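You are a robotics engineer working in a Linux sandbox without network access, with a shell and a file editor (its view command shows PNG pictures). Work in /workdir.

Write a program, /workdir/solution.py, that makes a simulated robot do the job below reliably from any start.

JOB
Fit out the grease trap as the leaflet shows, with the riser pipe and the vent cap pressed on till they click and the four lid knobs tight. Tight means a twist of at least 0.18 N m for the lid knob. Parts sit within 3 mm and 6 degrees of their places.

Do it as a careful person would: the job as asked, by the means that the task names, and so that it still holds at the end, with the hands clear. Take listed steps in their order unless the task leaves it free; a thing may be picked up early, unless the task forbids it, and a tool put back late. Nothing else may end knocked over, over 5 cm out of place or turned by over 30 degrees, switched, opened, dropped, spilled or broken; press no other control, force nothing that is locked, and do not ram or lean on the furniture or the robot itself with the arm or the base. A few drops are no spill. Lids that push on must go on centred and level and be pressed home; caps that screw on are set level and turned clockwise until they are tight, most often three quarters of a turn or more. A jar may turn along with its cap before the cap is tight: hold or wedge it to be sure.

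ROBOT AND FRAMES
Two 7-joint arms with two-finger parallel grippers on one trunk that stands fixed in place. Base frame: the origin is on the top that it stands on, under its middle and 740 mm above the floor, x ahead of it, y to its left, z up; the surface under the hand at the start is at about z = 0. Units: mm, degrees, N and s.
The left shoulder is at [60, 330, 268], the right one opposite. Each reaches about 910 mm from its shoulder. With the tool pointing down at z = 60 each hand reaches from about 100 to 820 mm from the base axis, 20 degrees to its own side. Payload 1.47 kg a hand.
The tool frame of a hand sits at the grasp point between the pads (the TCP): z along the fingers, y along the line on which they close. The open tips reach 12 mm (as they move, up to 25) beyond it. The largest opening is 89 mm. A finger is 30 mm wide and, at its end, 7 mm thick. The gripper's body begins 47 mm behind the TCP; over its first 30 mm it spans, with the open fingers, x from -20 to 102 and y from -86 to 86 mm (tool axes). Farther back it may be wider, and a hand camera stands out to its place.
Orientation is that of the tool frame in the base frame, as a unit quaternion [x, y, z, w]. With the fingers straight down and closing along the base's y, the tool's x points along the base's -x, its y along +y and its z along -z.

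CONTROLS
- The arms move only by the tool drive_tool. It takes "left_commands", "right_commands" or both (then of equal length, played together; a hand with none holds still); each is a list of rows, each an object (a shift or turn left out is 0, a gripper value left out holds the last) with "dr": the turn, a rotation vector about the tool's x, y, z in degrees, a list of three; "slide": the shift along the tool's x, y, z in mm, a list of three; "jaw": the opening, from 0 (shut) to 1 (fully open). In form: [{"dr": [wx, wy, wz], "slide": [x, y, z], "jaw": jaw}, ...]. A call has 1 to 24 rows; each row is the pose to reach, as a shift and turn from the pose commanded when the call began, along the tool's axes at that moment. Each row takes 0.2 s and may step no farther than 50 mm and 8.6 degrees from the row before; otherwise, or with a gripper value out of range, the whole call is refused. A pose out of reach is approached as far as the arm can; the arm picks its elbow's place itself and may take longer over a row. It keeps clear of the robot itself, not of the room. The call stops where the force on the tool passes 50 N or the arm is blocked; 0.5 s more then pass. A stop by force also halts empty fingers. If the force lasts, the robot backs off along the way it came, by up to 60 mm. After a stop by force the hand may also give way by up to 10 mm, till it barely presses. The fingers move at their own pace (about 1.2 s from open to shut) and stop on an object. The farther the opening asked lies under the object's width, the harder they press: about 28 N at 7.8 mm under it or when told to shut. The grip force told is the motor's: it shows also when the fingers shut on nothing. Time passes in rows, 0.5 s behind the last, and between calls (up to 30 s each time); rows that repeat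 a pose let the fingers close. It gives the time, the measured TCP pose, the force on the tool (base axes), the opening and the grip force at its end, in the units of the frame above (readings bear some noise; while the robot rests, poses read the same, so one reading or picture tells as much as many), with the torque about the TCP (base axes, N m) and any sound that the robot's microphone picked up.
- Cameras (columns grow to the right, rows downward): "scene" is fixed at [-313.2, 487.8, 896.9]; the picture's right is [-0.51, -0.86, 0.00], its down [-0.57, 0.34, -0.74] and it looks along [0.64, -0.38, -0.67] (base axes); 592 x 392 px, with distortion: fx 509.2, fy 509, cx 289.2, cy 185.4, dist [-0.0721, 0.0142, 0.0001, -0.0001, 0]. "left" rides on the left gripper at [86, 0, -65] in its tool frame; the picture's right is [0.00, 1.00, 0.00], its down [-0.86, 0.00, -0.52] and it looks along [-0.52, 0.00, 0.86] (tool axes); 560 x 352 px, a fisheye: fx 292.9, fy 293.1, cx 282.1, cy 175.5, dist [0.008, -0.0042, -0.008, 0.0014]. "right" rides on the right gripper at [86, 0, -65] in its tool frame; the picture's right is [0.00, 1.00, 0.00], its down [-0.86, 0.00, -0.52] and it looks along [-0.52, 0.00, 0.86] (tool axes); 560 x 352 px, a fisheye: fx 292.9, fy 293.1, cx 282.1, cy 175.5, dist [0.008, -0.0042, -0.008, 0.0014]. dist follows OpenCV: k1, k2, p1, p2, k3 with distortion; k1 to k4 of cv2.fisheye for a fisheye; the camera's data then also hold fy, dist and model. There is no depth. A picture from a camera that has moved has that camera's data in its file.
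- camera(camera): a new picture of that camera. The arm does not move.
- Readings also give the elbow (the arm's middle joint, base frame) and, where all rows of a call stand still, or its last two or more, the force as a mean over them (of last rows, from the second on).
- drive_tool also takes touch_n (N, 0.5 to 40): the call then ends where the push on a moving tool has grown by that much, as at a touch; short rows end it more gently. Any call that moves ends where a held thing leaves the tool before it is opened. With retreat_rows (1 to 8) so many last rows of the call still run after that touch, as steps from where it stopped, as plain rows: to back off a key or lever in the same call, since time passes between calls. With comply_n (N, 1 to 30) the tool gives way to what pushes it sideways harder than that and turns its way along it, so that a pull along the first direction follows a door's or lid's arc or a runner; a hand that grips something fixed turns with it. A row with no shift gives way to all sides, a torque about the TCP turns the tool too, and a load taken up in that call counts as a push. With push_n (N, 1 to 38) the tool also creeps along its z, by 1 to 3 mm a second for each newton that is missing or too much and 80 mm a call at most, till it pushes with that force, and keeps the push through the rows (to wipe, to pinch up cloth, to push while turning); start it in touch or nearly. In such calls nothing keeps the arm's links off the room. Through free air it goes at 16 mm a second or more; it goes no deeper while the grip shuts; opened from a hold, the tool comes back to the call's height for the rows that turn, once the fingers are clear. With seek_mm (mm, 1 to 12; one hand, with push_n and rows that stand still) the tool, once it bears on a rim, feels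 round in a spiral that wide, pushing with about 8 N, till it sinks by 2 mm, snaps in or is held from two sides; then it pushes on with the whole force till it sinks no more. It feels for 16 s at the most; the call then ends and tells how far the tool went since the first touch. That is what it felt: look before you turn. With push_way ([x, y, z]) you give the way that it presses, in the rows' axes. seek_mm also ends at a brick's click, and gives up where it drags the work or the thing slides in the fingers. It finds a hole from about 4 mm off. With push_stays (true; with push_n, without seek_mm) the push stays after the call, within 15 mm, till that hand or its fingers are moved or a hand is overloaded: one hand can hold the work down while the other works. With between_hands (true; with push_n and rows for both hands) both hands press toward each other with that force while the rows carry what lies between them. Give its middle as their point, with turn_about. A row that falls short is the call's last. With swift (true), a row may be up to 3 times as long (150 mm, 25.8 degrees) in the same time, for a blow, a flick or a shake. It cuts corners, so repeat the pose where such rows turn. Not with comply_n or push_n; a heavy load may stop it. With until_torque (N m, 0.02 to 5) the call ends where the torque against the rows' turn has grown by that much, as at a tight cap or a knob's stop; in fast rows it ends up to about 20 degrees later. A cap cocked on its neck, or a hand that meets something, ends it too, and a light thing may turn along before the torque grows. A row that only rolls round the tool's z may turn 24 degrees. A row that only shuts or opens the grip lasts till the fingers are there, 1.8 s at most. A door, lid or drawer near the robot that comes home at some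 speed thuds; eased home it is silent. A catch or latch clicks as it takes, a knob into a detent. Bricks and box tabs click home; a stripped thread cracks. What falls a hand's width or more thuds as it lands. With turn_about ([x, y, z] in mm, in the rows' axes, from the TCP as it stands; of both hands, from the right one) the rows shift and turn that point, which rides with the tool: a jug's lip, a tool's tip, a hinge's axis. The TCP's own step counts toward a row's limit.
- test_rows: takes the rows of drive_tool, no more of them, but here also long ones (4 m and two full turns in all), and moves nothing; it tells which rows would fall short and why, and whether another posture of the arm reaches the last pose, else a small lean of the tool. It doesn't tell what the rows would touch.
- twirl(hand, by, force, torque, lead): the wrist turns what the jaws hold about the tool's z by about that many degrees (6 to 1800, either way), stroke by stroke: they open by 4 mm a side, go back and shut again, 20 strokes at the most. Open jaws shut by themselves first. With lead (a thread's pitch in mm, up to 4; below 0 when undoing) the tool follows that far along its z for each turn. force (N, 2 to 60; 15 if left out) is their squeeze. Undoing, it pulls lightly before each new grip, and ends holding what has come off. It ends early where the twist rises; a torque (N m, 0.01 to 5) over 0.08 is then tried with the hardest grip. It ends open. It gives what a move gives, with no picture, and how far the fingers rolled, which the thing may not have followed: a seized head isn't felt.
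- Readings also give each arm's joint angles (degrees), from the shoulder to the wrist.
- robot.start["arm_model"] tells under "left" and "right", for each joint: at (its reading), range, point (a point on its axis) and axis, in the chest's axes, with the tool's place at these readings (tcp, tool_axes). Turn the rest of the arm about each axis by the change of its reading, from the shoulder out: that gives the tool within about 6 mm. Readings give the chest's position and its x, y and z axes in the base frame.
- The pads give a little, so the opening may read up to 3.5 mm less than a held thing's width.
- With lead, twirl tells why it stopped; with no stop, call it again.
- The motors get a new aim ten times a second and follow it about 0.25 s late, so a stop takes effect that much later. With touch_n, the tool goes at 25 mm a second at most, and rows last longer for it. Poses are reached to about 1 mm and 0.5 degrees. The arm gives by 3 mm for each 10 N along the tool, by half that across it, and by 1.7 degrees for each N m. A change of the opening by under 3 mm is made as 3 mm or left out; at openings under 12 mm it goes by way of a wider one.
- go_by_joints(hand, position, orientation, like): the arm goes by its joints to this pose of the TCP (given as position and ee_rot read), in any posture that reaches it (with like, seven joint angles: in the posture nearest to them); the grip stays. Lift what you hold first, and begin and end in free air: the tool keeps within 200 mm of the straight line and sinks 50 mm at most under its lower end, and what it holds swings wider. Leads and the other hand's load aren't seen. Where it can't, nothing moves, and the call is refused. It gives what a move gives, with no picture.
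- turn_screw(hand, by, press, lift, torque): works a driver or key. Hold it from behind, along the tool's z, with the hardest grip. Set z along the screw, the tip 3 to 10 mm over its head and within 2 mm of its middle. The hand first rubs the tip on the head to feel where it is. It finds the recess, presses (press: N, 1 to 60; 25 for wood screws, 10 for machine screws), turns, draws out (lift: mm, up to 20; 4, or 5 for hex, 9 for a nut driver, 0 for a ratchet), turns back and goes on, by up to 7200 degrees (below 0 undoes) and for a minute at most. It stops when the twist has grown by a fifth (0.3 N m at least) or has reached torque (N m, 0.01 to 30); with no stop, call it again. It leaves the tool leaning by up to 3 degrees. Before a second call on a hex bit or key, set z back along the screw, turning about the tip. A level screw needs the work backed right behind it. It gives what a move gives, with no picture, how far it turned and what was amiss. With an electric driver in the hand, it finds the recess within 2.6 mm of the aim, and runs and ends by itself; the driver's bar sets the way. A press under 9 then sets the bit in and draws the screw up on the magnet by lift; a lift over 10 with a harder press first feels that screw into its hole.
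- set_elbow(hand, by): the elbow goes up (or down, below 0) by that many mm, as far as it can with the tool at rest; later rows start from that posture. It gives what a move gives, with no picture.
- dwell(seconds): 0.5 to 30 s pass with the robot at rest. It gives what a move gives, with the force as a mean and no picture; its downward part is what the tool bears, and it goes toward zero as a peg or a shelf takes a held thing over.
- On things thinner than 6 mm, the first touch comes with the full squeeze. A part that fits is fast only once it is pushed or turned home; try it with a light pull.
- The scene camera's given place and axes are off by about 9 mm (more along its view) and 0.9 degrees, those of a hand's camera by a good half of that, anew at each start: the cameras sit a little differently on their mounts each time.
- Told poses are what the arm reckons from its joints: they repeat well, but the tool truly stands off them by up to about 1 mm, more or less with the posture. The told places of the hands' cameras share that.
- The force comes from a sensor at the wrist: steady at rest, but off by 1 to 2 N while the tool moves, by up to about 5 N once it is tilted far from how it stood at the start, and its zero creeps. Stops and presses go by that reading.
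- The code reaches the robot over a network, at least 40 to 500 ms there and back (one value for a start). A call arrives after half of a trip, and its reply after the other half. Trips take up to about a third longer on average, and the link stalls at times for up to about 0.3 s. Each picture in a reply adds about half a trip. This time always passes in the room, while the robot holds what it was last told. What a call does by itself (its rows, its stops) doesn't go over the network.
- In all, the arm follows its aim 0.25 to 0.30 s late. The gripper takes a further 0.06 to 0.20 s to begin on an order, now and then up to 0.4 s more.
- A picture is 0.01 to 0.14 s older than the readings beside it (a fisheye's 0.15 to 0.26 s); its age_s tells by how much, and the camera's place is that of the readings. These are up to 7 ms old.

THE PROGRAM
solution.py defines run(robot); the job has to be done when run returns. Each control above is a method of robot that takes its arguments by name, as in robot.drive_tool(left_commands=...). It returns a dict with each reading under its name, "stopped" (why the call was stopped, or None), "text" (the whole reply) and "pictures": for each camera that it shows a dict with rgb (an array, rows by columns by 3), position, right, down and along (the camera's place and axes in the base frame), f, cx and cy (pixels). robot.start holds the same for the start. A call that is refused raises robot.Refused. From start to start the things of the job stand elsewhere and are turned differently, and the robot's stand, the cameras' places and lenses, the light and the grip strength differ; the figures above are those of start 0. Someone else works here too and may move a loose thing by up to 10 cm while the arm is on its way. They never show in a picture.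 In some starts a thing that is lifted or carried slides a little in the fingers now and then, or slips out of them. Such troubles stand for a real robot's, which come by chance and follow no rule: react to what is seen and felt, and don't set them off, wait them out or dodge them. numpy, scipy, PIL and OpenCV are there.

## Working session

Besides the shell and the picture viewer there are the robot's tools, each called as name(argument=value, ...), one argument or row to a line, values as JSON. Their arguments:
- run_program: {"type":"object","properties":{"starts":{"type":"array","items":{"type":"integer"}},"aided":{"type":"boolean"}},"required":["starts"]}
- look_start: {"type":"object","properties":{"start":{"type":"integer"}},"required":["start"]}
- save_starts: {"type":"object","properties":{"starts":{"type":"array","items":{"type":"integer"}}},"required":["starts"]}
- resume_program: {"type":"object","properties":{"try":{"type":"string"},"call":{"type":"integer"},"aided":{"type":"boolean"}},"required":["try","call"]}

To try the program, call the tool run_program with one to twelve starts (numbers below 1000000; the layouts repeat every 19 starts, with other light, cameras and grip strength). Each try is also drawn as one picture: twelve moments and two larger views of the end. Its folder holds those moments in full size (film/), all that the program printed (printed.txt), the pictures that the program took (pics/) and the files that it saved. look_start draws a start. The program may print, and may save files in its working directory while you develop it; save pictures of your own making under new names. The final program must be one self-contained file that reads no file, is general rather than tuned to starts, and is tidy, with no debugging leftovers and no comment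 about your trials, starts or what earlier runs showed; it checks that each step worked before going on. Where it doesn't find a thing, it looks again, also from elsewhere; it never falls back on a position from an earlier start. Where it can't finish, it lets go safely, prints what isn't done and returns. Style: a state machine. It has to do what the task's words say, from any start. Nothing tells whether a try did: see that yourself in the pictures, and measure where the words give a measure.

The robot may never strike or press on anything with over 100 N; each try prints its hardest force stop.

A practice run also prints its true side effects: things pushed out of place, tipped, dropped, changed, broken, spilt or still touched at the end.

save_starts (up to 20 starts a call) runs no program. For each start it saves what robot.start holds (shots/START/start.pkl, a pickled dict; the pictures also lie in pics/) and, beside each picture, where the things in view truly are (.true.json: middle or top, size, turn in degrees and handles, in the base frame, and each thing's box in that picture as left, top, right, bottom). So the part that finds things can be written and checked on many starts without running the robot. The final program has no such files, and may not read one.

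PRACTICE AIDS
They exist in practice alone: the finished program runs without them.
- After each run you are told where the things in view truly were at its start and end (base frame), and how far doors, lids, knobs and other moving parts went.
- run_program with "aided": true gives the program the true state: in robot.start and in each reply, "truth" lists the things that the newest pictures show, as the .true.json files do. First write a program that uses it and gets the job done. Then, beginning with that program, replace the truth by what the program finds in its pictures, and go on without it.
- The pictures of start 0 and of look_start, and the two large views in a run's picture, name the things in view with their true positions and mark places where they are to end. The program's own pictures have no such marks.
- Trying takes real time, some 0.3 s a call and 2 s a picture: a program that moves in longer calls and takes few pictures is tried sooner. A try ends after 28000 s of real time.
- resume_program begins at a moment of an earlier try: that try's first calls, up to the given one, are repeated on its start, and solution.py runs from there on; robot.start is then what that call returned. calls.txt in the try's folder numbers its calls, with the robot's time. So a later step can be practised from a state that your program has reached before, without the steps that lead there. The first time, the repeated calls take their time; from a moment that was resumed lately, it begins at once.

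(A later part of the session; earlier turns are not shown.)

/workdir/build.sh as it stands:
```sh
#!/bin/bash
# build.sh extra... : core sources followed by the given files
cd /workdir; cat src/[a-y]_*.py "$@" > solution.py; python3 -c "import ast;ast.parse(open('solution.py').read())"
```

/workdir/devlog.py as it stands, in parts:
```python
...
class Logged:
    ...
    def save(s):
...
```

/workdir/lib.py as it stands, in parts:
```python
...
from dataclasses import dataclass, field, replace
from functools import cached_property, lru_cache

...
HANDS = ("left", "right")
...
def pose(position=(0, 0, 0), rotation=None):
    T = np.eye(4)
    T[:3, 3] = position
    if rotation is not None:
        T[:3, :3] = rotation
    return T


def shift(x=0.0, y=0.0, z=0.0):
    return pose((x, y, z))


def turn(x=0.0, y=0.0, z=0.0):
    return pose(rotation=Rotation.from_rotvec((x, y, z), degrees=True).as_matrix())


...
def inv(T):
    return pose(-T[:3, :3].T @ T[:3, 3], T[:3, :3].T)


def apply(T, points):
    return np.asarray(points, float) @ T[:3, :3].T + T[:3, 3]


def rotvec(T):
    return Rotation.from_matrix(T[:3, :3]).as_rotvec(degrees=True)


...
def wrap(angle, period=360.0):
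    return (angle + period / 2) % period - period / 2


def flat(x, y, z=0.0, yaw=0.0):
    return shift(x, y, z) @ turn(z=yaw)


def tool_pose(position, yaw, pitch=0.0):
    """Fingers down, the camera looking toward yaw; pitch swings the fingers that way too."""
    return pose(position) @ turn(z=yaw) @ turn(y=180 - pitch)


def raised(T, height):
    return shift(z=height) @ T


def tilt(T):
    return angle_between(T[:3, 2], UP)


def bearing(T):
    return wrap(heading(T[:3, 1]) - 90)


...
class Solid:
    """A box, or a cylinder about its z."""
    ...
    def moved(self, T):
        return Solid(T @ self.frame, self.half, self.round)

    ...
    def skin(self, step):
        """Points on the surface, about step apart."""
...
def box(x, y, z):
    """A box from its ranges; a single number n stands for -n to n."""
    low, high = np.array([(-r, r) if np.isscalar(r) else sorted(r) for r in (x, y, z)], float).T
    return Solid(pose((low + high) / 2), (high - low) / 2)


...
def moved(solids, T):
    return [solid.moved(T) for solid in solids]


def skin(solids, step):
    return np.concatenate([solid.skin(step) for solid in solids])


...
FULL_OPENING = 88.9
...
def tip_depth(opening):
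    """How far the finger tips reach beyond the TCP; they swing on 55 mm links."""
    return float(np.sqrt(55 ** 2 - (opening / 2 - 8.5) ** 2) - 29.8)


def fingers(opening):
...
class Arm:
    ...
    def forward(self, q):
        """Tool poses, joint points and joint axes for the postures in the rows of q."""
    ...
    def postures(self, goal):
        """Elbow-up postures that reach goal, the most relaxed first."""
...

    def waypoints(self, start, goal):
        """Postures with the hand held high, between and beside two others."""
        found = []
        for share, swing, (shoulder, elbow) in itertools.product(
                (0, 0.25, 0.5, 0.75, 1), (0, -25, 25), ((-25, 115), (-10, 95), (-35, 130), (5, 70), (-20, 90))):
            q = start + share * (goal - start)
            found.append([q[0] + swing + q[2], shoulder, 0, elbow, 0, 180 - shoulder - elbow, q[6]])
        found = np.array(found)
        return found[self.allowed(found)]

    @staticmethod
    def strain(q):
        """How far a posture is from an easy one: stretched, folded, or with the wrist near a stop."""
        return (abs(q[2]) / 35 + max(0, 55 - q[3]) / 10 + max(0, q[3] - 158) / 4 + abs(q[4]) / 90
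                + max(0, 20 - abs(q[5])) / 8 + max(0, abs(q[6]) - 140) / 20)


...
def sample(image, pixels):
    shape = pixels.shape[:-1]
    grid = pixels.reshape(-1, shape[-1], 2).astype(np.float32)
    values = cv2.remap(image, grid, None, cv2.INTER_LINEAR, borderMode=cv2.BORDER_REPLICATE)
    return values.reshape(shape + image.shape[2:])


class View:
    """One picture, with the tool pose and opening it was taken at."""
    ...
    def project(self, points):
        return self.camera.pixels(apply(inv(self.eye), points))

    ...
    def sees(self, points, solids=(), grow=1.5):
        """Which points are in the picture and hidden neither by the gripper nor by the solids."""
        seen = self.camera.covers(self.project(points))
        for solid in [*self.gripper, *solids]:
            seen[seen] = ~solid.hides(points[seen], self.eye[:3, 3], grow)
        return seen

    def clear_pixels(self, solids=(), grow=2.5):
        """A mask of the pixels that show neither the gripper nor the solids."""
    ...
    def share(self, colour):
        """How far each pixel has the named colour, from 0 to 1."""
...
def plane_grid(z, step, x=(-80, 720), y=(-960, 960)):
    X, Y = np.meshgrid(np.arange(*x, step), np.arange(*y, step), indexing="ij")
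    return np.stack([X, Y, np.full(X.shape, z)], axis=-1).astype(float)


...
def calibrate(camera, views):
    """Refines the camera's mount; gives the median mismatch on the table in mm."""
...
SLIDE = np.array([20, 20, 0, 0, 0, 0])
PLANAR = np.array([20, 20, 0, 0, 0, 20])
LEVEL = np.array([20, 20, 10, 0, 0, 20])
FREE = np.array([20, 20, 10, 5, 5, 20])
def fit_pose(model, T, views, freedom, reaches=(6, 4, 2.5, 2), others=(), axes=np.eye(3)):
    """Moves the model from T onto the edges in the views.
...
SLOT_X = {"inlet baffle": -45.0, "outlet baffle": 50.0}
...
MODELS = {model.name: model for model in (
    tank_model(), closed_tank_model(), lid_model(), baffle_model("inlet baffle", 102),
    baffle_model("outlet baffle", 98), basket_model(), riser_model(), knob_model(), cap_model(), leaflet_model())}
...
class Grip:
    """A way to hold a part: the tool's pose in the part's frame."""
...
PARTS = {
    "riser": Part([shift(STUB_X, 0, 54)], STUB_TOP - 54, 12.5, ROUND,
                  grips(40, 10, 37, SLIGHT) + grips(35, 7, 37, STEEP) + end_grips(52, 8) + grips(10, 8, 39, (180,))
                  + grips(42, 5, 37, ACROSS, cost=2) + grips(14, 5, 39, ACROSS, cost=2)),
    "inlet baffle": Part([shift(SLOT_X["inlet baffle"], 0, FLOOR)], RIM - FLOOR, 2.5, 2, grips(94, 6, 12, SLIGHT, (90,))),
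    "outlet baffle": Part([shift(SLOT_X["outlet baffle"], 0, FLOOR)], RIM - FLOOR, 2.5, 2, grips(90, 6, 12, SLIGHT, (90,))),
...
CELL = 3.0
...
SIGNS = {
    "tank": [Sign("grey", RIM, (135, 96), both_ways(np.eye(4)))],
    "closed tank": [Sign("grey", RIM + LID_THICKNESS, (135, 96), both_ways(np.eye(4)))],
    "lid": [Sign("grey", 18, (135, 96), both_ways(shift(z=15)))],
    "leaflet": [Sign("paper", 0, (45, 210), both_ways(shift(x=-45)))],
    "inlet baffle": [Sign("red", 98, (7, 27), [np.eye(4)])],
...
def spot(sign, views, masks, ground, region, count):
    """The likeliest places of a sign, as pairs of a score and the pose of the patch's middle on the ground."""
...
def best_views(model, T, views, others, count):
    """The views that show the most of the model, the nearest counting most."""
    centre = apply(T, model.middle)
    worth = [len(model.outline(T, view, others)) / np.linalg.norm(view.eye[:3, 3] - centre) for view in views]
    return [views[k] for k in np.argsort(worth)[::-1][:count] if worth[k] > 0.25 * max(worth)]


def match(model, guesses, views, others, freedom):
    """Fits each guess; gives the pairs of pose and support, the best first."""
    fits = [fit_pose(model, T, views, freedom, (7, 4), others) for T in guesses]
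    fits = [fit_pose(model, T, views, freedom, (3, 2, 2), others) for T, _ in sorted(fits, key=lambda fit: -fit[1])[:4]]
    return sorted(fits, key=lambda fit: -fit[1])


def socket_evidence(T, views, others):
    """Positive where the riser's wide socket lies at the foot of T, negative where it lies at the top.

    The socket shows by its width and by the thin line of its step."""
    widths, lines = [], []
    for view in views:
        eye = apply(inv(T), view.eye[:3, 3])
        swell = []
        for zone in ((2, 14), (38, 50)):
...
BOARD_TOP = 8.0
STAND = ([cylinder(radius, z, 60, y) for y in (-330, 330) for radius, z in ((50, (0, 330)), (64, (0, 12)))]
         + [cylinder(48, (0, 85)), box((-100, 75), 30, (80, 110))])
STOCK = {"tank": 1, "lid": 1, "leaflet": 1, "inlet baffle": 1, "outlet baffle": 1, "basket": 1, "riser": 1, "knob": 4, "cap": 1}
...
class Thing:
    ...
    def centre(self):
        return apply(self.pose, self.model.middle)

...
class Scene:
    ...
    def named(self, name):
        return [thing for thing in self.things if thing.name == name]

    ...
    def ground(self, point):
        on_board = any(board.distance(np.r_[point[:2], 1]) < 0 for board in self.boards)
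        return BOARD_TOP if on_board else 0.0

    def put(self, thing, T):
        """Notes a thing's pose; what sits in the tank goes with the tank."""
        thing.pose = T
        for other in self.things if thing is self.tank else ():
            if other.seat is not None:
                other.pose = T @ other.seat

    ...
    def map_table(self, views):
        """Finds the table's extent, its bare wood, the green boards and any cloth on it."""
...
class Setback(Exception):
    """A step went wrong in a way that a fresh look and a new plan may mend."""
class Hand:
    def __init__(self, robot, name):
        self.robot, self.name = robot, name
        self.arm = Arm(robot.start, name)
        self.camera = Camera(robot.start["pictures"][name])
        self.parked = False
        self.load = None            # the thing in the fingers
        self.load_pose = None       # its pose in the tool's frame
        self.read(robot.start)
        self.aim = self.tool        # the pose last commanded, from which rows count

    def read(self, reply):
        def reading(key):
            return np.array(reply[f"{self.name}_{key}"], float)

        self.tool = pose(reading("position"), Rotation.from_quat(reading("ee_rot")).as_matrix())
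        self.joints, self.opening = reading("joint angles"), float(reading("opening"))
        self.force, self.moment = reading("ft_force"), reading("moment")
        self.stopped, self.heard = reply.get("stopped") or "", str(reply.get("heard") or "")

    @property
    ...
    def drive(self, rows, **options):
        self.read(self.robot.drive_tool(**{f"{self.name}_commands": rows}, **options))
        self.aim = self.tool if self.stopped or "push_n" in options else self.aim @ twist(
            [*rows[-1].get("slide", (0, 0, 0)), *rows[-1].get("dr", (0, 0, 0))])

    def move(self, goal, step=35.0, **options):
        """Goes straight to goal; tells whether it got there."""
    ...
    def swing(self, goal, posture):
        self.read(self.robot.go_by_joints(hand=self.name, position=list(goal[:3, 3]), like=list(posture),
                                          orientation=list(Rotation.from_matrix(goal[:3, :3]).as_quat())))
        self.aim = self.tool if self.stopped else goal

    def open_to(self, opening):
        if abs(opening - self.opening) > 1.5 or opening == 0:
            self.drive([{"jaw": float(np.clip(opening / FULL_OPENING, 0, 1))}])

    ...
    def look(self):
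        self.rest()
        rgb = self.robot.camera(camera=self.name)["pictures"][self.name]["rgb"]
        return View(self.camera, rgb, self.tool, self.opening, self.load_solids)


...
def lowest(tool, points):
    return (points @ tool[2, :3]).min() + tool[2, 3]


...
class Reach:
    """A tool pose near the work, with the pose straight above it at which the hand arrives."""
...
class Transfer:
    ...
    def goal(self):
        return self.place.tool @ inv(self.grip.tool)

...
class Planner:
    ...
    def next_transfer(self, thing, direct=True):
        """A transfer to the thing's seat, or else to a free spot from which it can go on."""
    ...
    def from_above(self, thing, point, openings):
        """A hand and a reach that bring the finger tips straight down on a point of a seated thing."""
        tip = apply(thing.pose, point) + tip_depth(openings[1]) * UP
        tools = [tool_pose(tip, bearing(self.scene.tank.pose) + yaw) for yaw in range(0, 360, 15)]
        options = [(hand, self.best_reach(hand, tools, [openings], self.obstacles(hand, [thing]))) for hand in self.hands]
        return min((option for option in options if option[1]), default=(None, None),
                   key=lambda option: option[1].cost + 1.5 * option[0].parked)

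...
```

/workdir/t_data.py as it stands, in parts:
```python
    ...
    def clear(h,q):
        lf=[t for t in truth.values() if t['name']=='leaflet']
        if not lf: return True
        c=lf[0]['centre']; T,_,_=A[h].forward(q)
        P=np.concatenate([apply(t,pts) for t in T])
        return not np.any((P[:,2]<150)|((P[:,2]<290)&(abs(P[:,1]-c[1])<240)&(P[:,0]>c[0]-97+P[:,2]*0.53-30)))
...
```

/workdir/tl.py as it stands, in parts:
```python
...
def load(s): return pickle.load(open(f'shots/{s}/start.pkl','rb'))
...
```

```bash
cd /workdir && python3 - <<'E'
p='src/c_arm.py'; s=open(p).read()
s=s.replace('''            found.append([q[0] + swing + q[2], shoulder, 0, elbow, 0, 180 - shoulder - elbow, q[6]])
''','''            found.append([q[0] + swing + q[2], shoulder, 0, elbow, 0, 180 - shoulder - elbow, q[6]])
            if abs(q[4]) > 30:
                found.append([q[0] + swing, shoulder, q[2], elbow, *q[4:]])
''')
s=s.replace("+ abs(q[4]) / 90\n","+ abs(q[4]) / 90\n                + max(0, abs(q[4]) - 110) / 35")
s=s.replace("/ 35                + max(0, 20","/ 35 + max(0, 20")
open(p,'w').write(s)
p='src/i_hand.py'; s=open(p).read()
s=s.replace('''        self.read(robot.start)
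''','''        self.clicks = 0             # how many clicks its calls have heard
        self.read(robot.start)
''')
s=s.replace('''        self.stopped, self.heard = reply.get("stopped") or "", str(reply.get("heard") or "")
''','''        self.stopped = reply.get("stopped") or ""
        self.clicks += any(sound in str(reply.get("heard")) for sound in ("snap", "click"))
''')
s=s.replace("self.aim = self.tool        # the pose last commanded, from which rows count","self.aim = self.tool        # the pose last commanded, from which rows count\n        self.arrival = self.tool    # the pose in free air from which it went down")
s=s.replace("        self.aim = self.tool if self.stopped else goal\n","        self.aim = self.arrival = self.tool if self.stopped else goal\n")
s=s.replace('''    def open_to(''','''    def rise(self):
        """Goes straight up to the height at which it arrived."""
        height = self.arrival[2, 3] - self.aim[2, 3]
        if height > 3 and not self.move(raised(self.aim, height)):
            raise Setback(f"the {self.name} hand was stopped on its way up: {self.stopped}")

    def twirl(self, **options):
        self.read(self.robot.twirl(hand=self.name, **options))
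        self.aim = self.tool

    def open_to(''')
open(p,'w').write(s)
E
cat > src/k_move.py <<'E'


class Mover:
    """Takes the hands through free air; only one is out at a time."""

    def __init__(self, planner):
        self.planner, self.hands = planner, planner.hands

    def go(self, hand, goal, posture):
        for other in self.hands:
            if other is not hand:
                self.park(other)
        hand.parked = False
        self.travel(hand, goal, posture)

    def park(self, hand):
        if not hand.parked:
            self.travel(hand, hand.arm.rest_pose, hand.arm.rest_posture)
            hand.parked = True

    def travel(self, hand, goal, posture):
        hand.rise()
        route = self.planner.route(hand, posture)
        try:
            if route is None:
                raise Setback(f"there is no clear way for the {hand.name} hand")
            legs = [q for a, b in zip([hand.joints, *route], route) for q in hand.arm.legs(a, b)]
            for q in legs:
                hand.swing(goal if q is legs[-1] else hand.arm.forward(q)[0][0], q)
                if hand.stopped:
                    raise Setback(f"the {hand.name} hand was stopped on its way: {hand.stopped}")
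        except (Setback, hand.robot.Refused) as why:
            self.planner.refused.append((hand, goal))
            raise Setback(str(why))
E
python3 - <<'E'
p='/workdir/src/c_arm.py'; s=open(p).read()
s=s.replace('''    def waypoints(''','''    def legs(self, start, goal):
        """Splits a move by the joints until the tool stays near a straight line on each part."""
        path = self.forward(np.linspace(start, goal, 9))[0][:, :3, 3]
        bulge = np.linalg.norm(path - np.linspace(path[0], path[-1], 9), axis=1).max()
        if bulge < 130 and path[:, 2].min() > min(path[0, 2], path[-1, 2]) - 30:
            return [goal]
        middle = (start + goal) / 2
        return self.legs(start, middle) + self.legs(middle, goal)

    def waypoints(''')
open(p,'w').write(s)
E
cat > src/l_eyes.py <<'E'


# ---------------------------------------------------------------------------
# Looking
# ---------------------------------------------------------------------------

# Poses of the left hand (x, y, z, yaw, pitch) that show its half of the table; the right one mirrors them.
SURVEYS = (
    [(300, 120, 380, 90, 0), (450, 0, 380, 180, 0), (470, 340, 380, 180, 0), (420, 680, 380, 200, 0),
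     (280, 560, 380, 90, -15), (300, 480, 380, 270, -5), (330, 100, 380, 270, -15), (300, 200, 360, 35, -20)],
    [(260, -30, 320, 180, 0), (400, 60, 340, 300, -15), (520, 260, 340, 240, -15), (520, 520, 320, 150, -15),
     (330, 720, 320, 160, -10), (160, 680, 320, 260, 0), (360, 330, 320, 140, 0), (260, 140, 320, 140, 0)],
)
LEAST_SUPPORT = 0.25
ROUND_PARTS = ("riser", "knob", "cap")


def colour_match(thing, T, views, others):
    """How much of what the views would show of the thing at T has its colour."""
    points, shares = apply(T, thing.model.skin + 0.15 * (thing.model.middle - thing.model.skin)), []
    for view in views:
        seen = points[view.sees(points, others)]
        if len(seen):
            shares.append(sample(view.share(SIGNS[thing.name][0].colour), view.project(seen)[None])[0])
    return float(np.concatenate(shares).mean()) if shares else 0.0


def stood_on(T, ground):
    """The pose made level and set on the ground, where it is nearly so."""
    if tilt(T) < 2.5:
        T = flat(*T[:3, 3], bearing(T))
        return raised(T, ground - T[2, 3]) if abs(T[2, 3] - ground) < 3.5 else T
    return T


def distance(thing, a, b):
    """How far the thing's farthest point lies apart in two poses, its symmetry aside."""
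    if thing.name in ROUND_PARTS:
        ends = [(0, 0, 0), 2 * thing.model.middle]
        return float(np.linalg.norm(apply(a, ends) - apply(b, ends), axis=1).max())
    count = PARTS[thing.name].symmetry if thing.name in PARTS else 1
    return float(min(np.linalg.norm(apply(a @ turn(z=360 * k / count), thing.model.skin) - apply(b, thing.model.skin), axis=1).max()
                     for k in range(count)))


class Eyes:
    def __init__(self, mover):
        self.mover, self.planner, self.hands = mover, mover.planner, mover.hands
        self.scene = self.planner.scene
        self.surveys = 0

    def survey(self):
        """Pictures of the whole table, from other places than the last time."""
        views = []
        for hand in sorted(self.hands, key=lambda hand: hand.parked):
            for x, y, z, yaw, pitch in SURVEYS[self.surveys % len(SURVEYS)]:
                tool = tool_pose((x, y * hand.arm.side, z), yaw * hand.arm.side, pitch)
                try:
                    for posture in hand.arm.postures(tool)[:1]:
                        self.mover.go(hand, tool, posture)
                        if not hand.load:
                            hand.open_to(FULL_OPENING)
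                        views.append(hand.look())
                except Setback as why:
                    print(f"A view was left out: {why}")
        self.surveys += 1
        return views

    def candidates(self, thing, views, masks, region, count):
        """Poses that the thing may have in the views, as (worth, support, pose), the likeliest first."""
        others, found = self.scene.solids([thing]), []
        stands_flat = thing.name not in PARTS
        freedom = PLANAR if stands_flat else LEVEL if thing.name in ("knob", "cap") else FREE
        for sign in SIGNS[thing.name]:
            for score, place in spot(sign, views, masks, 0 if stands_flat else BOARD_TOP / 2, region, count):
                guesses = [place @ attitude for attitude in sign.attitudes]
                best = best_views(thing.model, guesses[0], views, others, 6)
                if best:
                    T, support = match(thing.model, guesses, best, others, freedom)[0]
                    found.append((score * support, support, T))
        return sorted(found, key=lambda candidate: -candidate[0])

    def take_stock(self):
        """Surveys the table, calibrates the cameras and notes where everything seems to be."""
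        views = self.survey()
        for hand in self.hands:
            own = [view for view in views if view.camera is hand.camera]
            if len(own) < 4:
                raise Setback(f"the {hand.name} camera has too few views")
            calibrate(hand.camera, own)
        self.scene.map_table(views)
        masks = [view.clear_pixels(STAND) for view in views]
        for name, count in STOCK.items():
            things = self.scene.named(name)
            found = self.candidates(things[0], views, masks, self.scene.table, 2 * count)
            for thing, (worth, _, T) in zip(things, found):
                if worth > 0.1:
                    thing.pose = T
                    masks = [mask * view.clear_pixels(thing.solids) for mask, view in zip(masks, views)]
        self.scene.racks = [box(10, 54, (0, 25)).moved(thing.pose) for thing in self.scene.things
                            if thing.name in SLOT_X and thing.pose is not None]

    def look_at(self, thing, hands, count=2, farther=0.0):
        for _ in range(4):
            hand, vantages = self.planner.vantages(thing, hands, count, farther)
            try:
                return [self.look_from(hand, *vantage) for vantage in vantages]
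            except Setback as why:
                print(f"A view was left out: {why}")
        return []

    def look_from(self, hand, tool, posture):
        self.mover.go(hand, tool, posture)
        return hand.look()

    def inspect(self, thing, hands=None):
        """Looks closely where the thing is thought to be, and around; tells whether it was found."""
        farther = 0.0
        for _ in range(3):
            views = self.look_at(thing, hands or self.hands, 2 + bool(farther), farther)
            others = self.scene.solids([thing])
            masks = [view.clear_pixels(others) for view in views]
            near = np.linalg.norm(plane_grid(0, CELL)[..., :2] - thing.centre[:2], axis=-1) < 150 + farther
            found = self.candidates(thing, views, masks, self.scene.table & near, 2) if views else []
            trace('inspect', thing, [(round(w, 2), round(s, 2)) for w, s, _ in found], T=found[0][2] if found else None)
            found = [T for worth, support, T in found if worth > 0.14 and support > LEAST_SUPPORT]
            if not found:
                if farther:
                    return False
                farther = 110.0
                continue
            before = thing.centre
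            self.note(thing, found[0], views)
            if np.linalg.norm(thing.centre - before) < 35 and not farther:
                break
            farther = 0.0
        return True

    def search(self, thing):
        """Looks over the whole table for the thing, and closely at each likely place."""
        for _ in SURVEYS:
            thing.pose = None
            views = self.survey()
            masks = [view.clear_pixels(self.scene.solids()) for view in views]
            for worth, _, T in self.candidates(thing, views, masks, self.scene.table, 4)[:4]:
                self.scene.put(thing, T)
                if worth > 0.06 and self.inspect(thing):
                    return True
        thing.pose = None
        return False

    def note(self, thing, T, views):
        """Takes a fitted pose into the scene; for the riser, the views also tell which end has the socket."""
        if thing.name == "riser":
            kept = distance(thing, T, thing.pose) < 12, distance(thing, T @ END_FOR_END, thing.pose) < 12
            thing.certainty *= kept[0] - kept[1]
            thing.certainty += socket_evidence(T, views, self.scene.solids([thing]))
            if thing.certainty < 0:
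                T, thing.certainty = T @ END_FOR_END, -thing.certainty
            trace('socket', thing, round(thing.certainty, 1), T=T)
        self.scene.put(thing, stood_on(T, self.scene.ground(T[:3, 3])))

    def refit(self, thing, views, freedom):
        """The thing's pose refined in the views, or None where they don't show it there."""
        others = self.scene.solids([thing])
        T, support = fit_pose(thing.model, thing.pose, views, freedom, (8, 5, 3, 2, 2), others)
        colour = colour_match(thing, T, views, others)
        trace('refit', thing, (round(support, 2), round(colour, 2), round(distance(thing, T, thing.pose), 1)), T=T)
        return T if support > LEAST_SUPPORT and colour > 0.4 else None

    def refit_load(self, hand, view):
        """Measures how the load sits in the fingers."""
        bare = View(view.camera, view.rgb, view.tool, view.opening)
        model, start = hand.load.model, view.tool @ hand.load_pose
        spin = 0 if hand.load.name in ROUND_PARTS else 1
        fits = [fit_pose(model, start, [bare], freedom, reaches, axes=view.tool[:3, :3]) for freedom, reaches in (
            ((5, 1, 0, 0, 0, spin), (6, 4, 2.5, 2)), ((5, 1, 5, spin, 5, spin), (12, 8, 5, 3, 2, 2)))]
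        T, support = fits[1] if fits[1][1] > fits[0][1] + 0.08 else fits[0]
        trace('load', hand.load, [(round(s, 2), (np.r_[(inv(view.tool) @ P @ pose(model.middle))[:3, 3] - (hand.load_pose @ pose(model.middle))[:3, 3], rotvec(inv(view.tool) @ P @ inv(hand.load_pose))]).round(1).tolist()) for P, s in fits], T=T)
        if support > LEAST_SUPPORT:
            hand.load_pose = inv(view.tool) @ T
E
python3 - <<'E'
p='/workdir/src/g_find.py'; s=open(p).read()
s=s.replace("def socket_evidence(","END_FOR_END = shift(z=52) @ turn(y=180)\n\n\ndef socket_evidence(")
open(p,'w').write(s)
E
cat > src/m_job.py <<'E'


# ---------------------------------------------------------------------------
# The job, as a state machine
# ---------------------------------------------------------------------------

ORDER = ("riser", "inlet baffle", "outlet baffle", "basket", "lid", "knob", "cap")
TOUCH = 4.0                         # N
TIGHT, PROOF = 0.26, 0.21           # N m: the twist that knobs get, and the one that they must then withstand
MOST_SETBACKS = 8                   # for one part


class State(Enum):
    SURVEY = auto()
    CHOOSE = auto()
    LOCATE = auto()
    PLAN = auto()
    PICK = auto()
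    SET_DOWN = auto()
    INSERT = auto()
    PRESS = auto()
    SCREW = auto()
    VERIFY = auto()
    RECOVER = auto()
    FINISH = auto()
    END = auto()


class Job:
    """Each state is a method of the same name that gives the next state."""

    def __init__(self, robot):
        self.robot = robot
        self.scene = Scene()
        self.hands = [Hand(robot, name) for name in HANDS]
        self.planner = Planner(self.scene, self.hands)
        self.mover = Mover(self.planner)
        self.eyes = Eyes(self.mover)
        self.state = State.SURVEY
        self.thing = None           # the part at work
        self.transfer = None
        self.setbacks = 0

    def run(self):
        while self.state is not State.END:
            trace('state', self)
            try:
                self.state = getattr(self, self.state.name.lower())()
            except (Setback, self.robot.Refused) as why:
                print(f"Setback in {self.state.name}: {why}")
                self.setbacks += 1
                self.state = State.RECOVER if self.setbacks <= MOST_SETBACKS else State.FINISH

    def survey(self):
        self.eyes.take_stock()
        for thing in self.scene.things:
            if thing.pose is None and thing.name != "knob":
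                self.eyes.search(thing)
        return State.CHOOSE

    def choose(self):
        self.setbacks = 0
        self.planner.refused.clear()
        to_do = [thing for name in ORDER for thing in self.scene.named(name) if not thing.done]
        if not to_do:
            return State.FINISH
        self.thing = min((thing for thing in to_do if thing.name == to_do[0].name), key=lambda thing: thing.pose is None)
        return State.LOCATE

    def locate(self):
        self.find(self.thing)
        return State.PLAN

    def find(self, thing, hands=None):
        if not (thing.pose is not None and self.eyes.inspect(thing, hands)) and not self.eyes.search(thing):
            raise Setback(f"the {thing.name} is nowhere to be seen")

    def plan(self):
        self.transfer = self.planner.next_transfer(self.thing)
        if self.transfer is None:
            raise Setback(f"no hand can take the {self.thing.name} as it lies")
        trace('plan', self.transfer)
        if self.thing.name == "lid":
            self.find(self.scene.tank, [self.transfer.hand])
        return State.PICK

    def pick(self):
        thing, hand, grip, reach = self.thing, self.transfer.hand, self.transfer.grip, self.transfer.pick
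        planned = reach.tool @ inv(grip.tool)
        self.mover.go(hand, reach.above, reach.posture)
        hand.open_to(reach.opening)
        top = apply(thing.pose, thing.model.skin)[:, 2].max()
        hover = top + 18 - lowest(reach.tool, hand.skin(16)[:1] * 0 + (0, 0, tip_depth(reach.opening)))
        self.lower(hand, raised(reach.tool, hover))
        view = hand.look()
        stands = tilt(thing.pose) < 5 and thing.name in ROUND_PARTS
        T = self.eyes.refit(thing, [view], SLIDE if stands else PLANAR)
        if T is None:
            raise Setback(f"the {thing.name} is no longer where it was")
        change = T @ inv(thing.pose)
        self.eyes.note(thing, T, [view])
        if distance(thing, thing.pose, planned) > 7:
            raise Setback(f"the {thing.name} lies otherwise than planned for")
        tool = change @ reach.tool
        hand.move(raised(tool, hover))
        if not hand.move(tool, 10, touch_n=TOUCH) and hand.tool[2, 3] > tool[2, 3] + 2.5:
            self.planner.refused.append((hand, reach.above))
            raise Setback(f"the hand met something above the {thing.name}")
        hand.open_to(0)
        trace('gripped', hand, hand.opening)
        if abs(hand.opening - grip.width) > 4.5:
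            hand.open_to(reach.opening)
            raise Setback(f"the fingers did not get the {thing.name} properly")
        hand.load, hand.load_pose = thing, inv(grip.tool)
        thing.seat = None
        if not hand.move(raised(hand.aim, 30), 8, touch_n=18):
            self.check_load(hand)
        hand.rise()
        self.check_load(hand)
        return State.SET_DOWN if self.transfer.seat is None else State.INSERT

    def lower(self, hand, goal):
        """Goes down to a pose in free air, ready to stop at a touch."""
        if not hand.move(goal, 20, touch_n=TOUCH + 2):
            self.check_load(hand)
            raise Setback(f"the {hand.name} hand was stopped on its way down: {hand.stopped}")

    def check_load(self, hand):
        """Notes the loss of a thing that has slipped out of the fingers."""
        if hand.load and hand.opening < self.transfer.grip.width - 6:
            thing, below = hand.load, hand.tool @ hand.load_pose
            thing.pose, thing.certainty = raised(below, -below[2, 3]), 0.0
            hand.load = None
            raise Setback(f"the {thing.name} slipped out of the fingers")

    def let_go(self, hand, opening):
        hand.load.pose, hand.load = hand.tool @ hand.load_pose, None
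        hand.open_to(opening)

    def set_down(self):
        thing, hand, reach = self.thing, self.transfer.hand, self.transfer.place
        self.mover.go(hand, reach.above, reach.posture)
        view = hand.look()
        self.check_load(hand)
        self.eyes.refit_load(hand, view)
        tool = self.transfer.goal @ inv(hand.load_pose)
        self.lower(hand, raised(tool, 15))
        hand.move(raised(tool, -5), 2, touch_n=2.5)
        self.check_load(hand)
        trace('set down', hand, (hand.tool[2, 3] - tool[2, 3]).round(1))
        self.let_go(hand, reach.opening + 4)
        hand.move(raised(hand.aim, 40), 10)
        hand.rise()
        return State.LOCATE

    def insert(self):
        thing, hand, reach, seat = self.thing, self.transfer.hand, self.transfer.place, self.transfer.seat
        tank, part = self.scene.tank, self.thing.part
        seat = seat @ turn(z=bearing(inv(tank.pose @ seat) @ self.transfer.goal))
        self.mover.go(hand, reach.above, reach.posture)
        for height in (part.entry + 10, part.entry + 6):
            view = hand.look()
            self.check_load(hand)
            self.eyes.refit_load(hand, view)
            if thing.name != "lid":
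                T = self.eyes.refit(tank, [view], PLANAR)
                if T is None:
                    raise Setback("the tank is no longer where it was")
                self.scene.put(tank, T)
            tool = tank.pose @ seat @ inv(hand.load_pose)
            if height > part.entry + 6:
                hand.move(raised(tool, hand.aim[2, 3] - tool[2, 3]))
            self.lower(hand, raised(tool, height))
        hand.move(raised(tool, -3), 5, touch_n=TOUCH)
        self.check_load(hand)
        short = hand.tool[2, 3] - tool[2, 3]
        trace('inserted', hand, short.round(1))
        if short > max(part.slack, part.entry - 6 - (part.entry > 50) * 10):
            hand.drive([{}] * 3, push_n=8, seek_mm=4, push_way=list(-hand.aim[2, :3]))
            hand.move(raised(hand.aim, -part.entry), 5, touch_n=TOUCH)
            short = hand.tool[2, 3] - tool[2, 3]
            trace('sought', hand, short.round(1))
        if short > part.slack:
            raise Setback(f"the {thing.name} did not go in")
        if thing.name == "riser":
            hand.drive([{}] * 5, push_n=12, push_way=list(-hand.aim[2, :3]))
            trace('pushed', hand, (hand.tool[2, 3] - tool[2, 3]).round(1))
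        self.let_go(hand, reach.opening)
        thing.seat = self.transfer.seat
        if thing.name == "lid":
            tank.model = MODELS["closed tank"]
        hand.move(raised(hand.aim, 30), 10)
        hand.rise()
        return self.after_seating()

    def after_seating(self):
        return {"riser": State.PRESS, "cap": State.PRESS, "knob": State.SCREW}.get(self.thing.name, State.VERIFY)

    def come_down_on(self, thing, height, openings):
        """Brings a hand to hover over a seated part; gives the hand and the pose with the tips at that height on it."""
        tank = self.scene.tank
        thing.pose = tank.pose @ raised(thing.seat, thing.part.slack / 2)
        hand, reach = self.planner.from_above(thing, (0, 0, height), openings)
        if hand is None:
            raise Setback(f"no hand can get at the {thing.name} from above")
        self.mover.go(hand, reach.above, reach.posture)
        hand.open_to(openings[0])
        self.lower(hand, raised(reach.tool, 2 * thing.model.middle[2] - height + 22))
        T = self.eyes.refit(tank, [hand.look()], PLANAR)
        if T is None:
            raise Setback("the tank is no longer where it was")
        self.scene.put(tank, T)
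        tool = pose(apply(thing.pose, (0, 0, height + tip_depth(openings[1]))), reach.tool[:3, :3])
        hand.move(raised(tool, hand.aim[2, 3] - tool[2, 3]))
        return hand, tool

    def press(self):
        thing = self.thing
        opening = 25 if thing.name == "riser" else 0
        hand, tool = self.come_down_on(thing, 2 * thing.model.middle[2], (opening, opening))
        clicks = hand.clicks
        hand.move(raised(tool, -4), 5, touch_n=TOUCH)
        trace('press touch', hand, (hand.tool[2, 3] - tool[2, 3]).round(1))
        for force in (14, 24, 32, 38):
            hand.drive([{}] * 6, push_n=force)
            trace('press', hand, (force, (hand.tool[2, 3] - tool[2, 3]).round(1), hand.clicks - clicks, hand.force, hand.opening))
            if hand.clicks > clicks:
                break
        hand.move(raised(hand.tool, 20), 5)
        hand.rise()
        if hand.clicks == clicks:
            raise Setback(f"the {thing.name} did not click")
        return State.VERIFY

    def screw(self):
        thing = self.thing
        hand, tool = self.come_down_on(thing, 9, (44, 27))
        self.lower(hand, raised(tool, 3.5))
        for _ in range(4):
            hand.twirl(by=1800, force=20, torque=TIGHT, lead=1.0)
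            trace('twirl', hand, (hand.stopped, (hand.tool[2, 3] - tool[2, 3]).round(1), hand.joints[6]))
            if "torque" in hand.stopped:
                break
        hand.open_to(0)
        before = hand.aim
        hand.drive([{"dr": [0, 0, 1.5 * k]} for k in range(1, 17)], until_torque=PROOF)
        trace('proof', hand, (hand.stopped, hand.moment, hand.opening, rotvec(inv(before) @ hand.tool).round(1)))
        tight = "torque" in hand.stopped
        hand.open_to(44)
        hand.move(raised(hand.aim, 30), 10)
        hand.rise()
        if not tight:
            raise Setback("the knob is not tight")
        return State.VERIFY

    def verify(self):
        thing, tank = self.thing, self.scene.tank
        self.scene.put(tank, tank.pose)
        views = self.eyes.look_at(thing, self.hands)
        T = self.eyes.refit(tank, views, PLANAR)
        if T is not None:
            self.scene.put(tank, T)
        self.eyes.refit(thing, views, FREE)
        thing.done = True
        return State.CHOOSE

    def recover(self):
        for hand in self.hands:
            self.check_load(hand)
            hand.rise()
        if any(hand.load for hand in self.hands):
            return State.SET_DOWN if self.transfer.seat is None else State.INSERT
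        if self.thing is None:
            return State.SURVEY
        return State.LOCATE if self.thing.seat is None else self.after_seating()

    def finish(self):
        for hand in self.hands:
            try:
                self.mover.park(hand)
            except Setback as why:
                print(why)
        undone = [thing.name for name in ORDER for thing in self.scene.named(name) if not thing.done]
        print("Not done: " + ", ".join(undone) if undone else "The grease trap is fitted out.")
        return State.END
E
sed -i 's/^from functools/from enum import Enum, auto\nfrom functools/' src/a_geom.py
cat > devrun.py <<'E'


import os, time, traceback
_G = {}
NM = {'grease trap tank':'tank','inlet baffle':'inlet baffle','outlet baffle':'outlet baffle','strainer basket':'basket','trap lid':'lid','riser pipe':'riser','lid knob':'knob','vent cap':'cap','leaflet':'leaflet'}
def _last(key):
    for n,k,r in reversed(_G['robot']._log):
        if r.get(key) is not None: return r[key]
def trace(tag, who, info='', T=None):
    rb=_G.get('robot')
    if rb is None: return
    calls=_G.get('base',0)+sum(1 for n,k,r in rb._log if n not in('start','note'))
    if tag=='state':
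        print('[%d t%.0f cpu%.0f] %s %s'%(calls,_last('time_s'),time.process_time(),who.state.name,who.thing.name if who.thing else ''))
        if _G.get('save',True):
            hs=[who]+who.hands
            for h in hs: h.robot=None
            _G.setdefault('cps',{})[calls]=_pickle.dumps(_plain(who))
            for h in hs: h.robot=rb
        if who.state.name==_G.get('stop'): who.state=State.FINISH
        return
    if tag=='plan':
        p=who; print('   plan',p.hand.name,'lean',p.grip.lean,'w',p.grip.width,'cost %.1f (%.1f %.1f)'%(p.cost,p.pick.cost,p.place.cost),'op',p.pick.opening,p.place.opening,'seat' if p.seat is not None else 'spot',p.goal[:3,3].round(),'tilt %d'%tilt(p.goal)); return
    extra=''
    if T is not None:
        name=who.name.replace('closed ',''); C=apply(T,MODELS[name].middle); extra='at %s t%.1f'%(C.round(1),tilt(T))
        tr=[t for t in (_last('truth') or []) if NM.get(t['name'])==name]
        if tr:
            t=min(tr,key=lambda t:np.linalg.norm(C-t['centre'])); extra+=' err %s true t%s'%((C-t['centre']).round(1),t['tilt'])
            if name not in ROUND_PARTS: extra+=' dyaw %.1f'%wrap(bearing(T)-t['yaw'],180 if name not in('tank','lid') else 360)
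    print('   %d'%calls,tag,who.name,str(info).replace('np.float64',''),extra)
def _plain(job):
    sc=job.scene; idx=lambda t: None if t is None else sc.things.index(t)
    tr=job.transfer
    return dict(things=[dict(vars(t),model=t.name) for t in sc.things],scene={k:v for k,v in vars(sc).items() if k in('table','bare')},
        solids={k:[(s.frame,s.half,s.round) for s in getattr(sc,k)] for k in('boards','racks','clutter')},
        hands=[dict({k:v for k,v in vars(h).items() if k not in('robot','arm','camera','load')},load=idx(h.load),mount=h.camera.mount,gains=h.camera.gains) for h in job.hands],
        job={k:v for k,v in vars(job).items() if isinstance(v,(int,float,str,bool))},state=job.state.name,thing=idx(job.thing),surveys=job.eyes.surveys,
        transfer=tr and dict(hand=job.hands.index(tr.hand),grip=vars(tr.grip),pick=vars(tr.pick),place=vars(tr.place),seat=tr.seat))
def _restore(job,d):
    sc=job.scene; th=lambda i: None if i is None else sc.things[i]
    for t,v in zip(sc.things,d['things']): vars(t).update(v,model=MODELS[v['model']])
    vars(sc).update(d['scene']); vars(sc).update({k:[Solid(*s) for s in v] for k,v in d['solids'].items()})
    for h,v in zip(job.hands,d['hands']):
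        v=dict(v); h.camera.mount,h.camera.gains=v.pop('mount'),v.pop('gains'); vars(h).update(v,load=th(v['load']))
    vars(job).update(d['job']); job.state=State[d['state']]; job.thing=th(d['thing']); job.eyes.surveys=d['surveys']; t=d['transfer']
    job.transfer=t and Transfer(job.hands[t['hand']],Grip(**t['grip']),Reach(**t['pick']),Reach(**t['place']),t['seat'])
def run(robot):
    np.set_printoptions(suppress=True,precision=2,linewidth=170)
    rb=_G['robot']=Logged(robot); cfg=eval(open('/workdir/cfg.txt').read()); _G.update(cfg)
    try:
        if cfg.get('resume'):
            d,call=cfg['resume']; _G['base']=call; first=_pickle.load(open(f'/workdir/runs/{d}/first.pkl','rb')); rb.start=first
            _G['cps']={k:v for k,v in _pickle.load(open(f'/workdir/runs/{d}/cps.pkl','rb')).items() if k<=call}
        _pickle.dump(rb.start,open('first.pkl','wb'))
        job=Job(rb)
        if cfg.get('resume'): _restore(job,_pickle.loads(_G['cps'][call]))
        job.run()
    except Exception: traceback.print_exc(); print(traceback.format_exc())
    finally:
        rb.save(); _pickle.dump(_G.get('cps',{}),open('cps.pkl','wb'))
E
echo "dict()" > cfg.txt; ./build.sh devlog.py devrun.py; cat > mklib.sh <<'E'
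cd /workdir; cat src/[a-y]_*.py devlog.py devrun.py > lib.$$.tmp && mv lib.$$.tmp lib.py
E
python3 -m pyflakes solution.py 2>/dev/null | head
```

```text
(no output)
```

run_program(
  starts=[19,28],
  aided=true,
)

```text
start 19: the program ran to its end; ended at 692 s after 353 calls; force stops 0; side effects: none; picture: runs/014_start19/film.png
truly, at the start (base frame, mm): grease trap tank middle [335.0, -60.0, 67.0], turned -90.0 degrees; inlet baffle middle [396.0, 345.0, 59.0], turned -78.0 degrees; outlet baffle middle [407.0, 296.0, 57.0], turned -78.0 degrees; strainer basket middle [430.0, 209.0, 59.0], turned -78.0 degrees; trap lid middle [319.0, -395.0, 38.0], turned -131.0 degrees; riser pipe middle [317.0, 165.0, 34.0], turned -78.0 degrees; lid knob middle [512.0, 418.0, 10.0], turned 38.0 degrees; lid knob middle [236.0, 443.0, 10.0], turned -21.0 degrees; lid knob middle [199.0, 313.0, 18.0], turned -61.0 degrees; lid knob middle [467.0, 81.0, 10.0], turned 60.0 degrees; vent cap middle [305.0, 222.0, 18.0], turned 53.0 degrees; leaflet middle [603.0, -60.0, 133.0], turned -90.0 degrees; trap parts board middle [355.0, 250.0, 17.0], turned -78.0 degrees
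truly, at the end (base frame, mm): grease trap tank middle [335.0, -60.0, 67.0], turned -90.0 degrees; trap lid middle [336.0, -60.0, 138.0], turned 90.0 degrees; lid knob middle [512.0, 418.0, 10.0], turned 38.0 degrees; lid knob middle [236.0, 443.0, 10.0], turned -21.0 degrees; lid knob middle [199.0, 313.0, 18.0], turned -61.0 degrees; lid knob middle [467.0, 81.0, 10.0], turned 60.0 degrees; vent cap middle [305.0, 222.0, 18.0], turned 53.0 degrees; orange work t-shirt middle [312.0, -668.0, 44.0], its own corners (two of the hem, then the upper outer ends) [[320.0, -762.0, 3.0], [294.0, -658.0, 2.0], [441.0, -749.0, 12.0], [253.0, -737.0, 1.0]], the middle of its top edge [344.0, -558.0, 5.0], 12% lying open
truly, parts that move: tile snapper lever turns from 0 (shut) to 55 (open) degrees: -0 at the start, -0 to -0 on the way, -0 at the end
293 t532 cpu65] RECOVER knob
[293 t532 cpu65] LOCATE knob
   299 inspect knob [(0.32, 0.53)] at [194.8 315.7  14.6] t0.0 err [-4.2  2.7 -3.4] true t0
[299 t542 cpu66] PLAN knob
   plan right lean 15 w 27 cost 6.6 (1.4 3.7) op 46 38 seat [ 420. -160.  124.] tilt 0
[299 t542 cpu76] PICK knob
Setback in PICK: it found no way there; nothing moved
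[300 t542 cpu76] RECOVER knob
[300 t542 cpu76] LOCATE knob
   308 inspect knob [(0.37, 0.69)] at [198.6 314.2  18.5] t0.0 err [-0.4  1.2  0.5] true t0
[308 t570 cpu77] PLAN knob
   plan right lean 15 w 27 cost 6.7 (1.5 3.7) op 46 38 seat [ 420. -160.  124.] tilt 0
[308 t570 cpu88] PICK knob
Setback in PICK: it found no way there; nothing moved
[309 t570 cpu88] RECOVER knob
[309 t570 cpu88] LOCATE knob
   317 inspect knob [(0.28, 0.51)] at [192.  317.4  12. ] t0.0 err [-7.   4.4 -6. ] true t0
[317 t598 cpu89] PLAN knob
   plan right lean 0 w 27 cost 8.7 (4.5 4.2) op 46 38 seat [ 250. -160.  124.] tilt 0
[317 t598 cpu95] PICK knob
Setback in PICK: it found no way there; nothing moved
[318 t598 cpu95] RECOVER knob
[318 t598 cpu95] LOCATE knob
   324 inspect knob [(0.32, 0.55)] at [195.5 315.4  15.6] t0.0 err [-3.5  2.4 -2.4] true t0
[324 t610 cpu96] PLAN knob
   plan right lean 15 w 27 cost 6.7 (1.5 3.7) op 46 38 seat [ 420. -160.  124.] tilt 0
[324 t610 cpu106] PICK knob
Setback in PICK: it found no way there; nothing moved
[325 t610 cpu106] RECOVER knob
[325 t610 cpu106] LOCATE knob
   333 inspect knob [(0.26, 0.49)] at [194.7 320.2  11.8] t0.0 err [-4.3  7.2 -6.2] true t0
[333 t638 cpu107] PLAN knob
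   plan right lean 0 w 27 cost 7.9 (3.7 4.2) op 46 38 seat [ 250. -160.  124.] tilt 0
[333 t638 cpu113] PICK knob
Setback in PICK: it found no way there; nothing moved
[335 t647 cpu113] RECOVER knob
[335 t647 cpu113] LOCATE knob
   341 inspect knob [(0.38, 0.65)] at [197.4 314.2  17.5] t0.0 err [-1.6  1.2 -0.5] true t0
[341 t654 cpu114] PLAN knob
   plan right lean -15 w 27 cost 7.2 (1.8 3.9) op 46 38 seat [ 250. -160.  124.] tilt 0
[341 t654 cpu127] PICK knob
Setback in PICK: it found no way there; nothing moved
[342 t654 cpu127] RECOVER knob
[342 t654 cpu127] LOCATE knob
   349 inspect knob [(0.28, 0.52)] at [192.  316.9  12.2] t0.0 err [-7.   3.9 -5.8] true t0
[349 t678 cpu128] PLAN knob
   plan right lean 0 w 27 cost 9.1 (4.9 4.2) op 46 38 seat [ 250. -160.  124.] tilt 0
[349 t678 cpu134] PICK knob
Setback in PICK: it found no way there; nothing moved
[351 t687 cpu134] FINISH knob
Not done: knob, knob, knob, knob, cap

start 28: the program ran to its end; ended at 487 s after 273 calls; force stops 0; side effects: trap baffle blue is still touched; picture: runs/014_start28/film.png
truly, at the start (base frame, mm): grease trap tank middle [335.0, -160.0, 67.0], turned -90.0 degrees; inlet baffle middle [397.0, 245.0, 59.0], turned -78.0 degrees; outlet baffle middle [407.0, 196.0, 57.0], turned -78.0 degrees; strainer basket middle [430.0, 109.0, 59.0], turned -78.0 degrees; trap lid middle [305.0, -492.0, 38.0], turned 14.0 degrees; riser pipe middle [278.0, 347.0, 19.0], turned 121.0 degrees; lid knob middle [347.0, 66.0, 18.0], turned 55.0 degrees; lid knob middle [154.0, 237.0, 10.0], turned 99.0 degrees; lid knob middle [562.0, 232.0, 10.0], turned -53.0 degrees; lid knob middle [178.0, 30.0, 10.0], turned -1.0 degrees; vent cap middle [297.0, 147.0, 18.0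], turned -78.0 degrees; trap parts board middle [355.0, 150.0, 17.0], turned -78.0 degrees; leaflet middle [606.0, -183.0, 133.0], turned -90.0 degrees
truly, at the end (base frame, mm): grease trap tank middle [335.0, -160.0, 67.0], turned -90.0 degrees; inlet baffle middle [335.0, -116.0, 62.0], turned -90.0 degrees; outlet baffle middle [60.0, 675.0, 329.0], turned 180.0 degrees; strainer basket middle [430.0, 109.0, 59.0], turned -78.0 degrees; trap lid middle [305.0, -492.0, 38.0], turned 14.0 degrees; riser pipe middle [335.0, -250.0, 80.0], turned -60.0 degrees; lid knob middle [347.0, 66.0, 18.0], turned 55.0 degrees; lid knob middle [154.0, 237.0, 10.0], turned 99.0 degrees; lid knob middle [178.0, 30.0, 10.0], turned -1.0 degrees; vent cap middle [297.0, 147.0, 18.0], turned -78.0 degrees; orange work t-shirt middle [312.0, -768.0, 44.0], its own corners (two of the hem, then the upper outer ends) [[320.0, -862.0, 3.0], [294.0, -758.0, 2.0], [441.0, -849.0, 12.0], [253.0, -837.0, 1.0]], the middle of its top edge [344.0, -658.0, 5.0], 12% lying open
  177. ] t0.1 err [ 1.2  1.  10. ] true t2 dyaw 0.2
   238 refit tank (0.74, 1.0, 0.7) at [ 335.3 -159.2   67. ] t0.0 err [0.3 0.8 0. ] true t0 dyaw 0.0
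   240 inserted left 54.2 
Setback in INSERT: the outlet baffle did not go in
[240 t441 cpu47] RECOVER outlet baffle
[241 t443 cpu47] INSERT outlet baffle
   244 load outlet baffle [(0.46, [-0.1, -0.3, -0.0, 0.0, -0.0, 0.2]), (0.45, [-0.1, -0.3, 0.6, 0.2, 0.5, 0.1])] at [ 339.5 -209.1  234.3] t0.1 err [ 1.5  0.9 10.3] true t2 dyaw 0.0
   244 refit tank (0.76, 1.0, 0.5) at [ 335.1 -159.6   67. ] t0.0 err [0.1 0.4 0. ] true t0 dyaw 0.0
   248 load outlet baffle [(0.42, [0.1, -0.3, 0.0, 0.0, -0.0, 0.3]), (0.43, [0.4, 0.2, -0.4, 0.4, 0.1, -0.2])] at [ 334.9 -210.1  176.9] t0.1 err [ 1.9  0.9 10.9] true t2 dyaw -0.2
   248 refit tank (0.78, 1.0, 0.3) at [ 335.3 -159.4   67. ] t0.0 err [0.3 0.6 0. ] true t0 dyaw 0.0
   250 inserted left 54.5 
Setback in INSERT: the outlet baffle did not go in
[250 t454 cpu47] RECOVER outlet baffle
[251 t455 cpu47] INSERT outlet baffle
   254 load outlet baffle [(0.45, [-0.1, 0.2, 0.0, -0.0, -0.0, -0.2]), (0.45, [-0.2, 0.2, 0.8, 0.3, 0.6, -0.2])] at [ 340.  -209.7  234.3] t0.1 err [ 2.   0.3 10.3] true t2 dyaw -0.0
   254 refit tank (0.75, 1.0, 0.7) at [ 334.9 -159.9   67. ] t0.0 err [-0.1  0.1  0. ] true t0 dyaw -0.0
   258 load outlet baffle [(0.42, [0.1, -0.3, 0.0, 0.0, -0.0, 0.3]), (0.41, [-0.6, 0.1, 2.4, 0.3, 1.2, -0.1])] at [ 334.9 -210.2  176.8] t0.1 err [ 1.9 -0.2 10.8] true t2 dyaw -0.3
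   258 refit tank (0.76, 1.0, 0.6) at [ 335.3 -159.5   67. ] t0.0 err [0.3 0.5 0. ] true t0 dyaw 0.0
   260 inserted left 43.8 
Setback in INSERT: the outlet baffle did not go in
[260 t467 cpu47] RECOVER outlet baffle
[261 t468 cpu47] INSERT outlet baffle
   264 load outlet baffle [(0.45, [-0.2, 0.4, 0.0, -0.0, -0.0, -0.4]), (0.46, [0.2, 0.3, 0.4, 0.4, 0.7, -0.3])] at [ 339.9 -209.3  233.6] t0.1 err [ 1.9  0.7 10.6] true t2 dyaw 0.0
   264 refit tank (0.73, 1.0, 0.4) at [ 335.  -159.6   67. ] t0.0 err [0.  0.4 0. ] true t0 dyaw -0.0
   268 load outlet baffle [(0.41, [0.1, -0.4, 0.0, 0.0, -0.0, 0.3]), (0.41, [0.7, 0.1, -0.5, 0.2, 0.3, -0.2])] at [ 335.1 -209.9  177. ] t0.1 err [ 2.1  0.1 11. ] true t2 dyaw -0.3
   268 refit tank (0.77, 1.0, 0.6) at [ 335.4 -159.4   67. ] t0.0 err [0.4 0.6 0. ] true t0 dyaw 0.0
   270 inserted left 45.9 
Setback in INSERT: the outlet baffle did not go in
[270 t480 cpu47] FINISH outlet baffle
Not done: outlet baffle, basket, lid, knob, knob, knob, knob, cap
```

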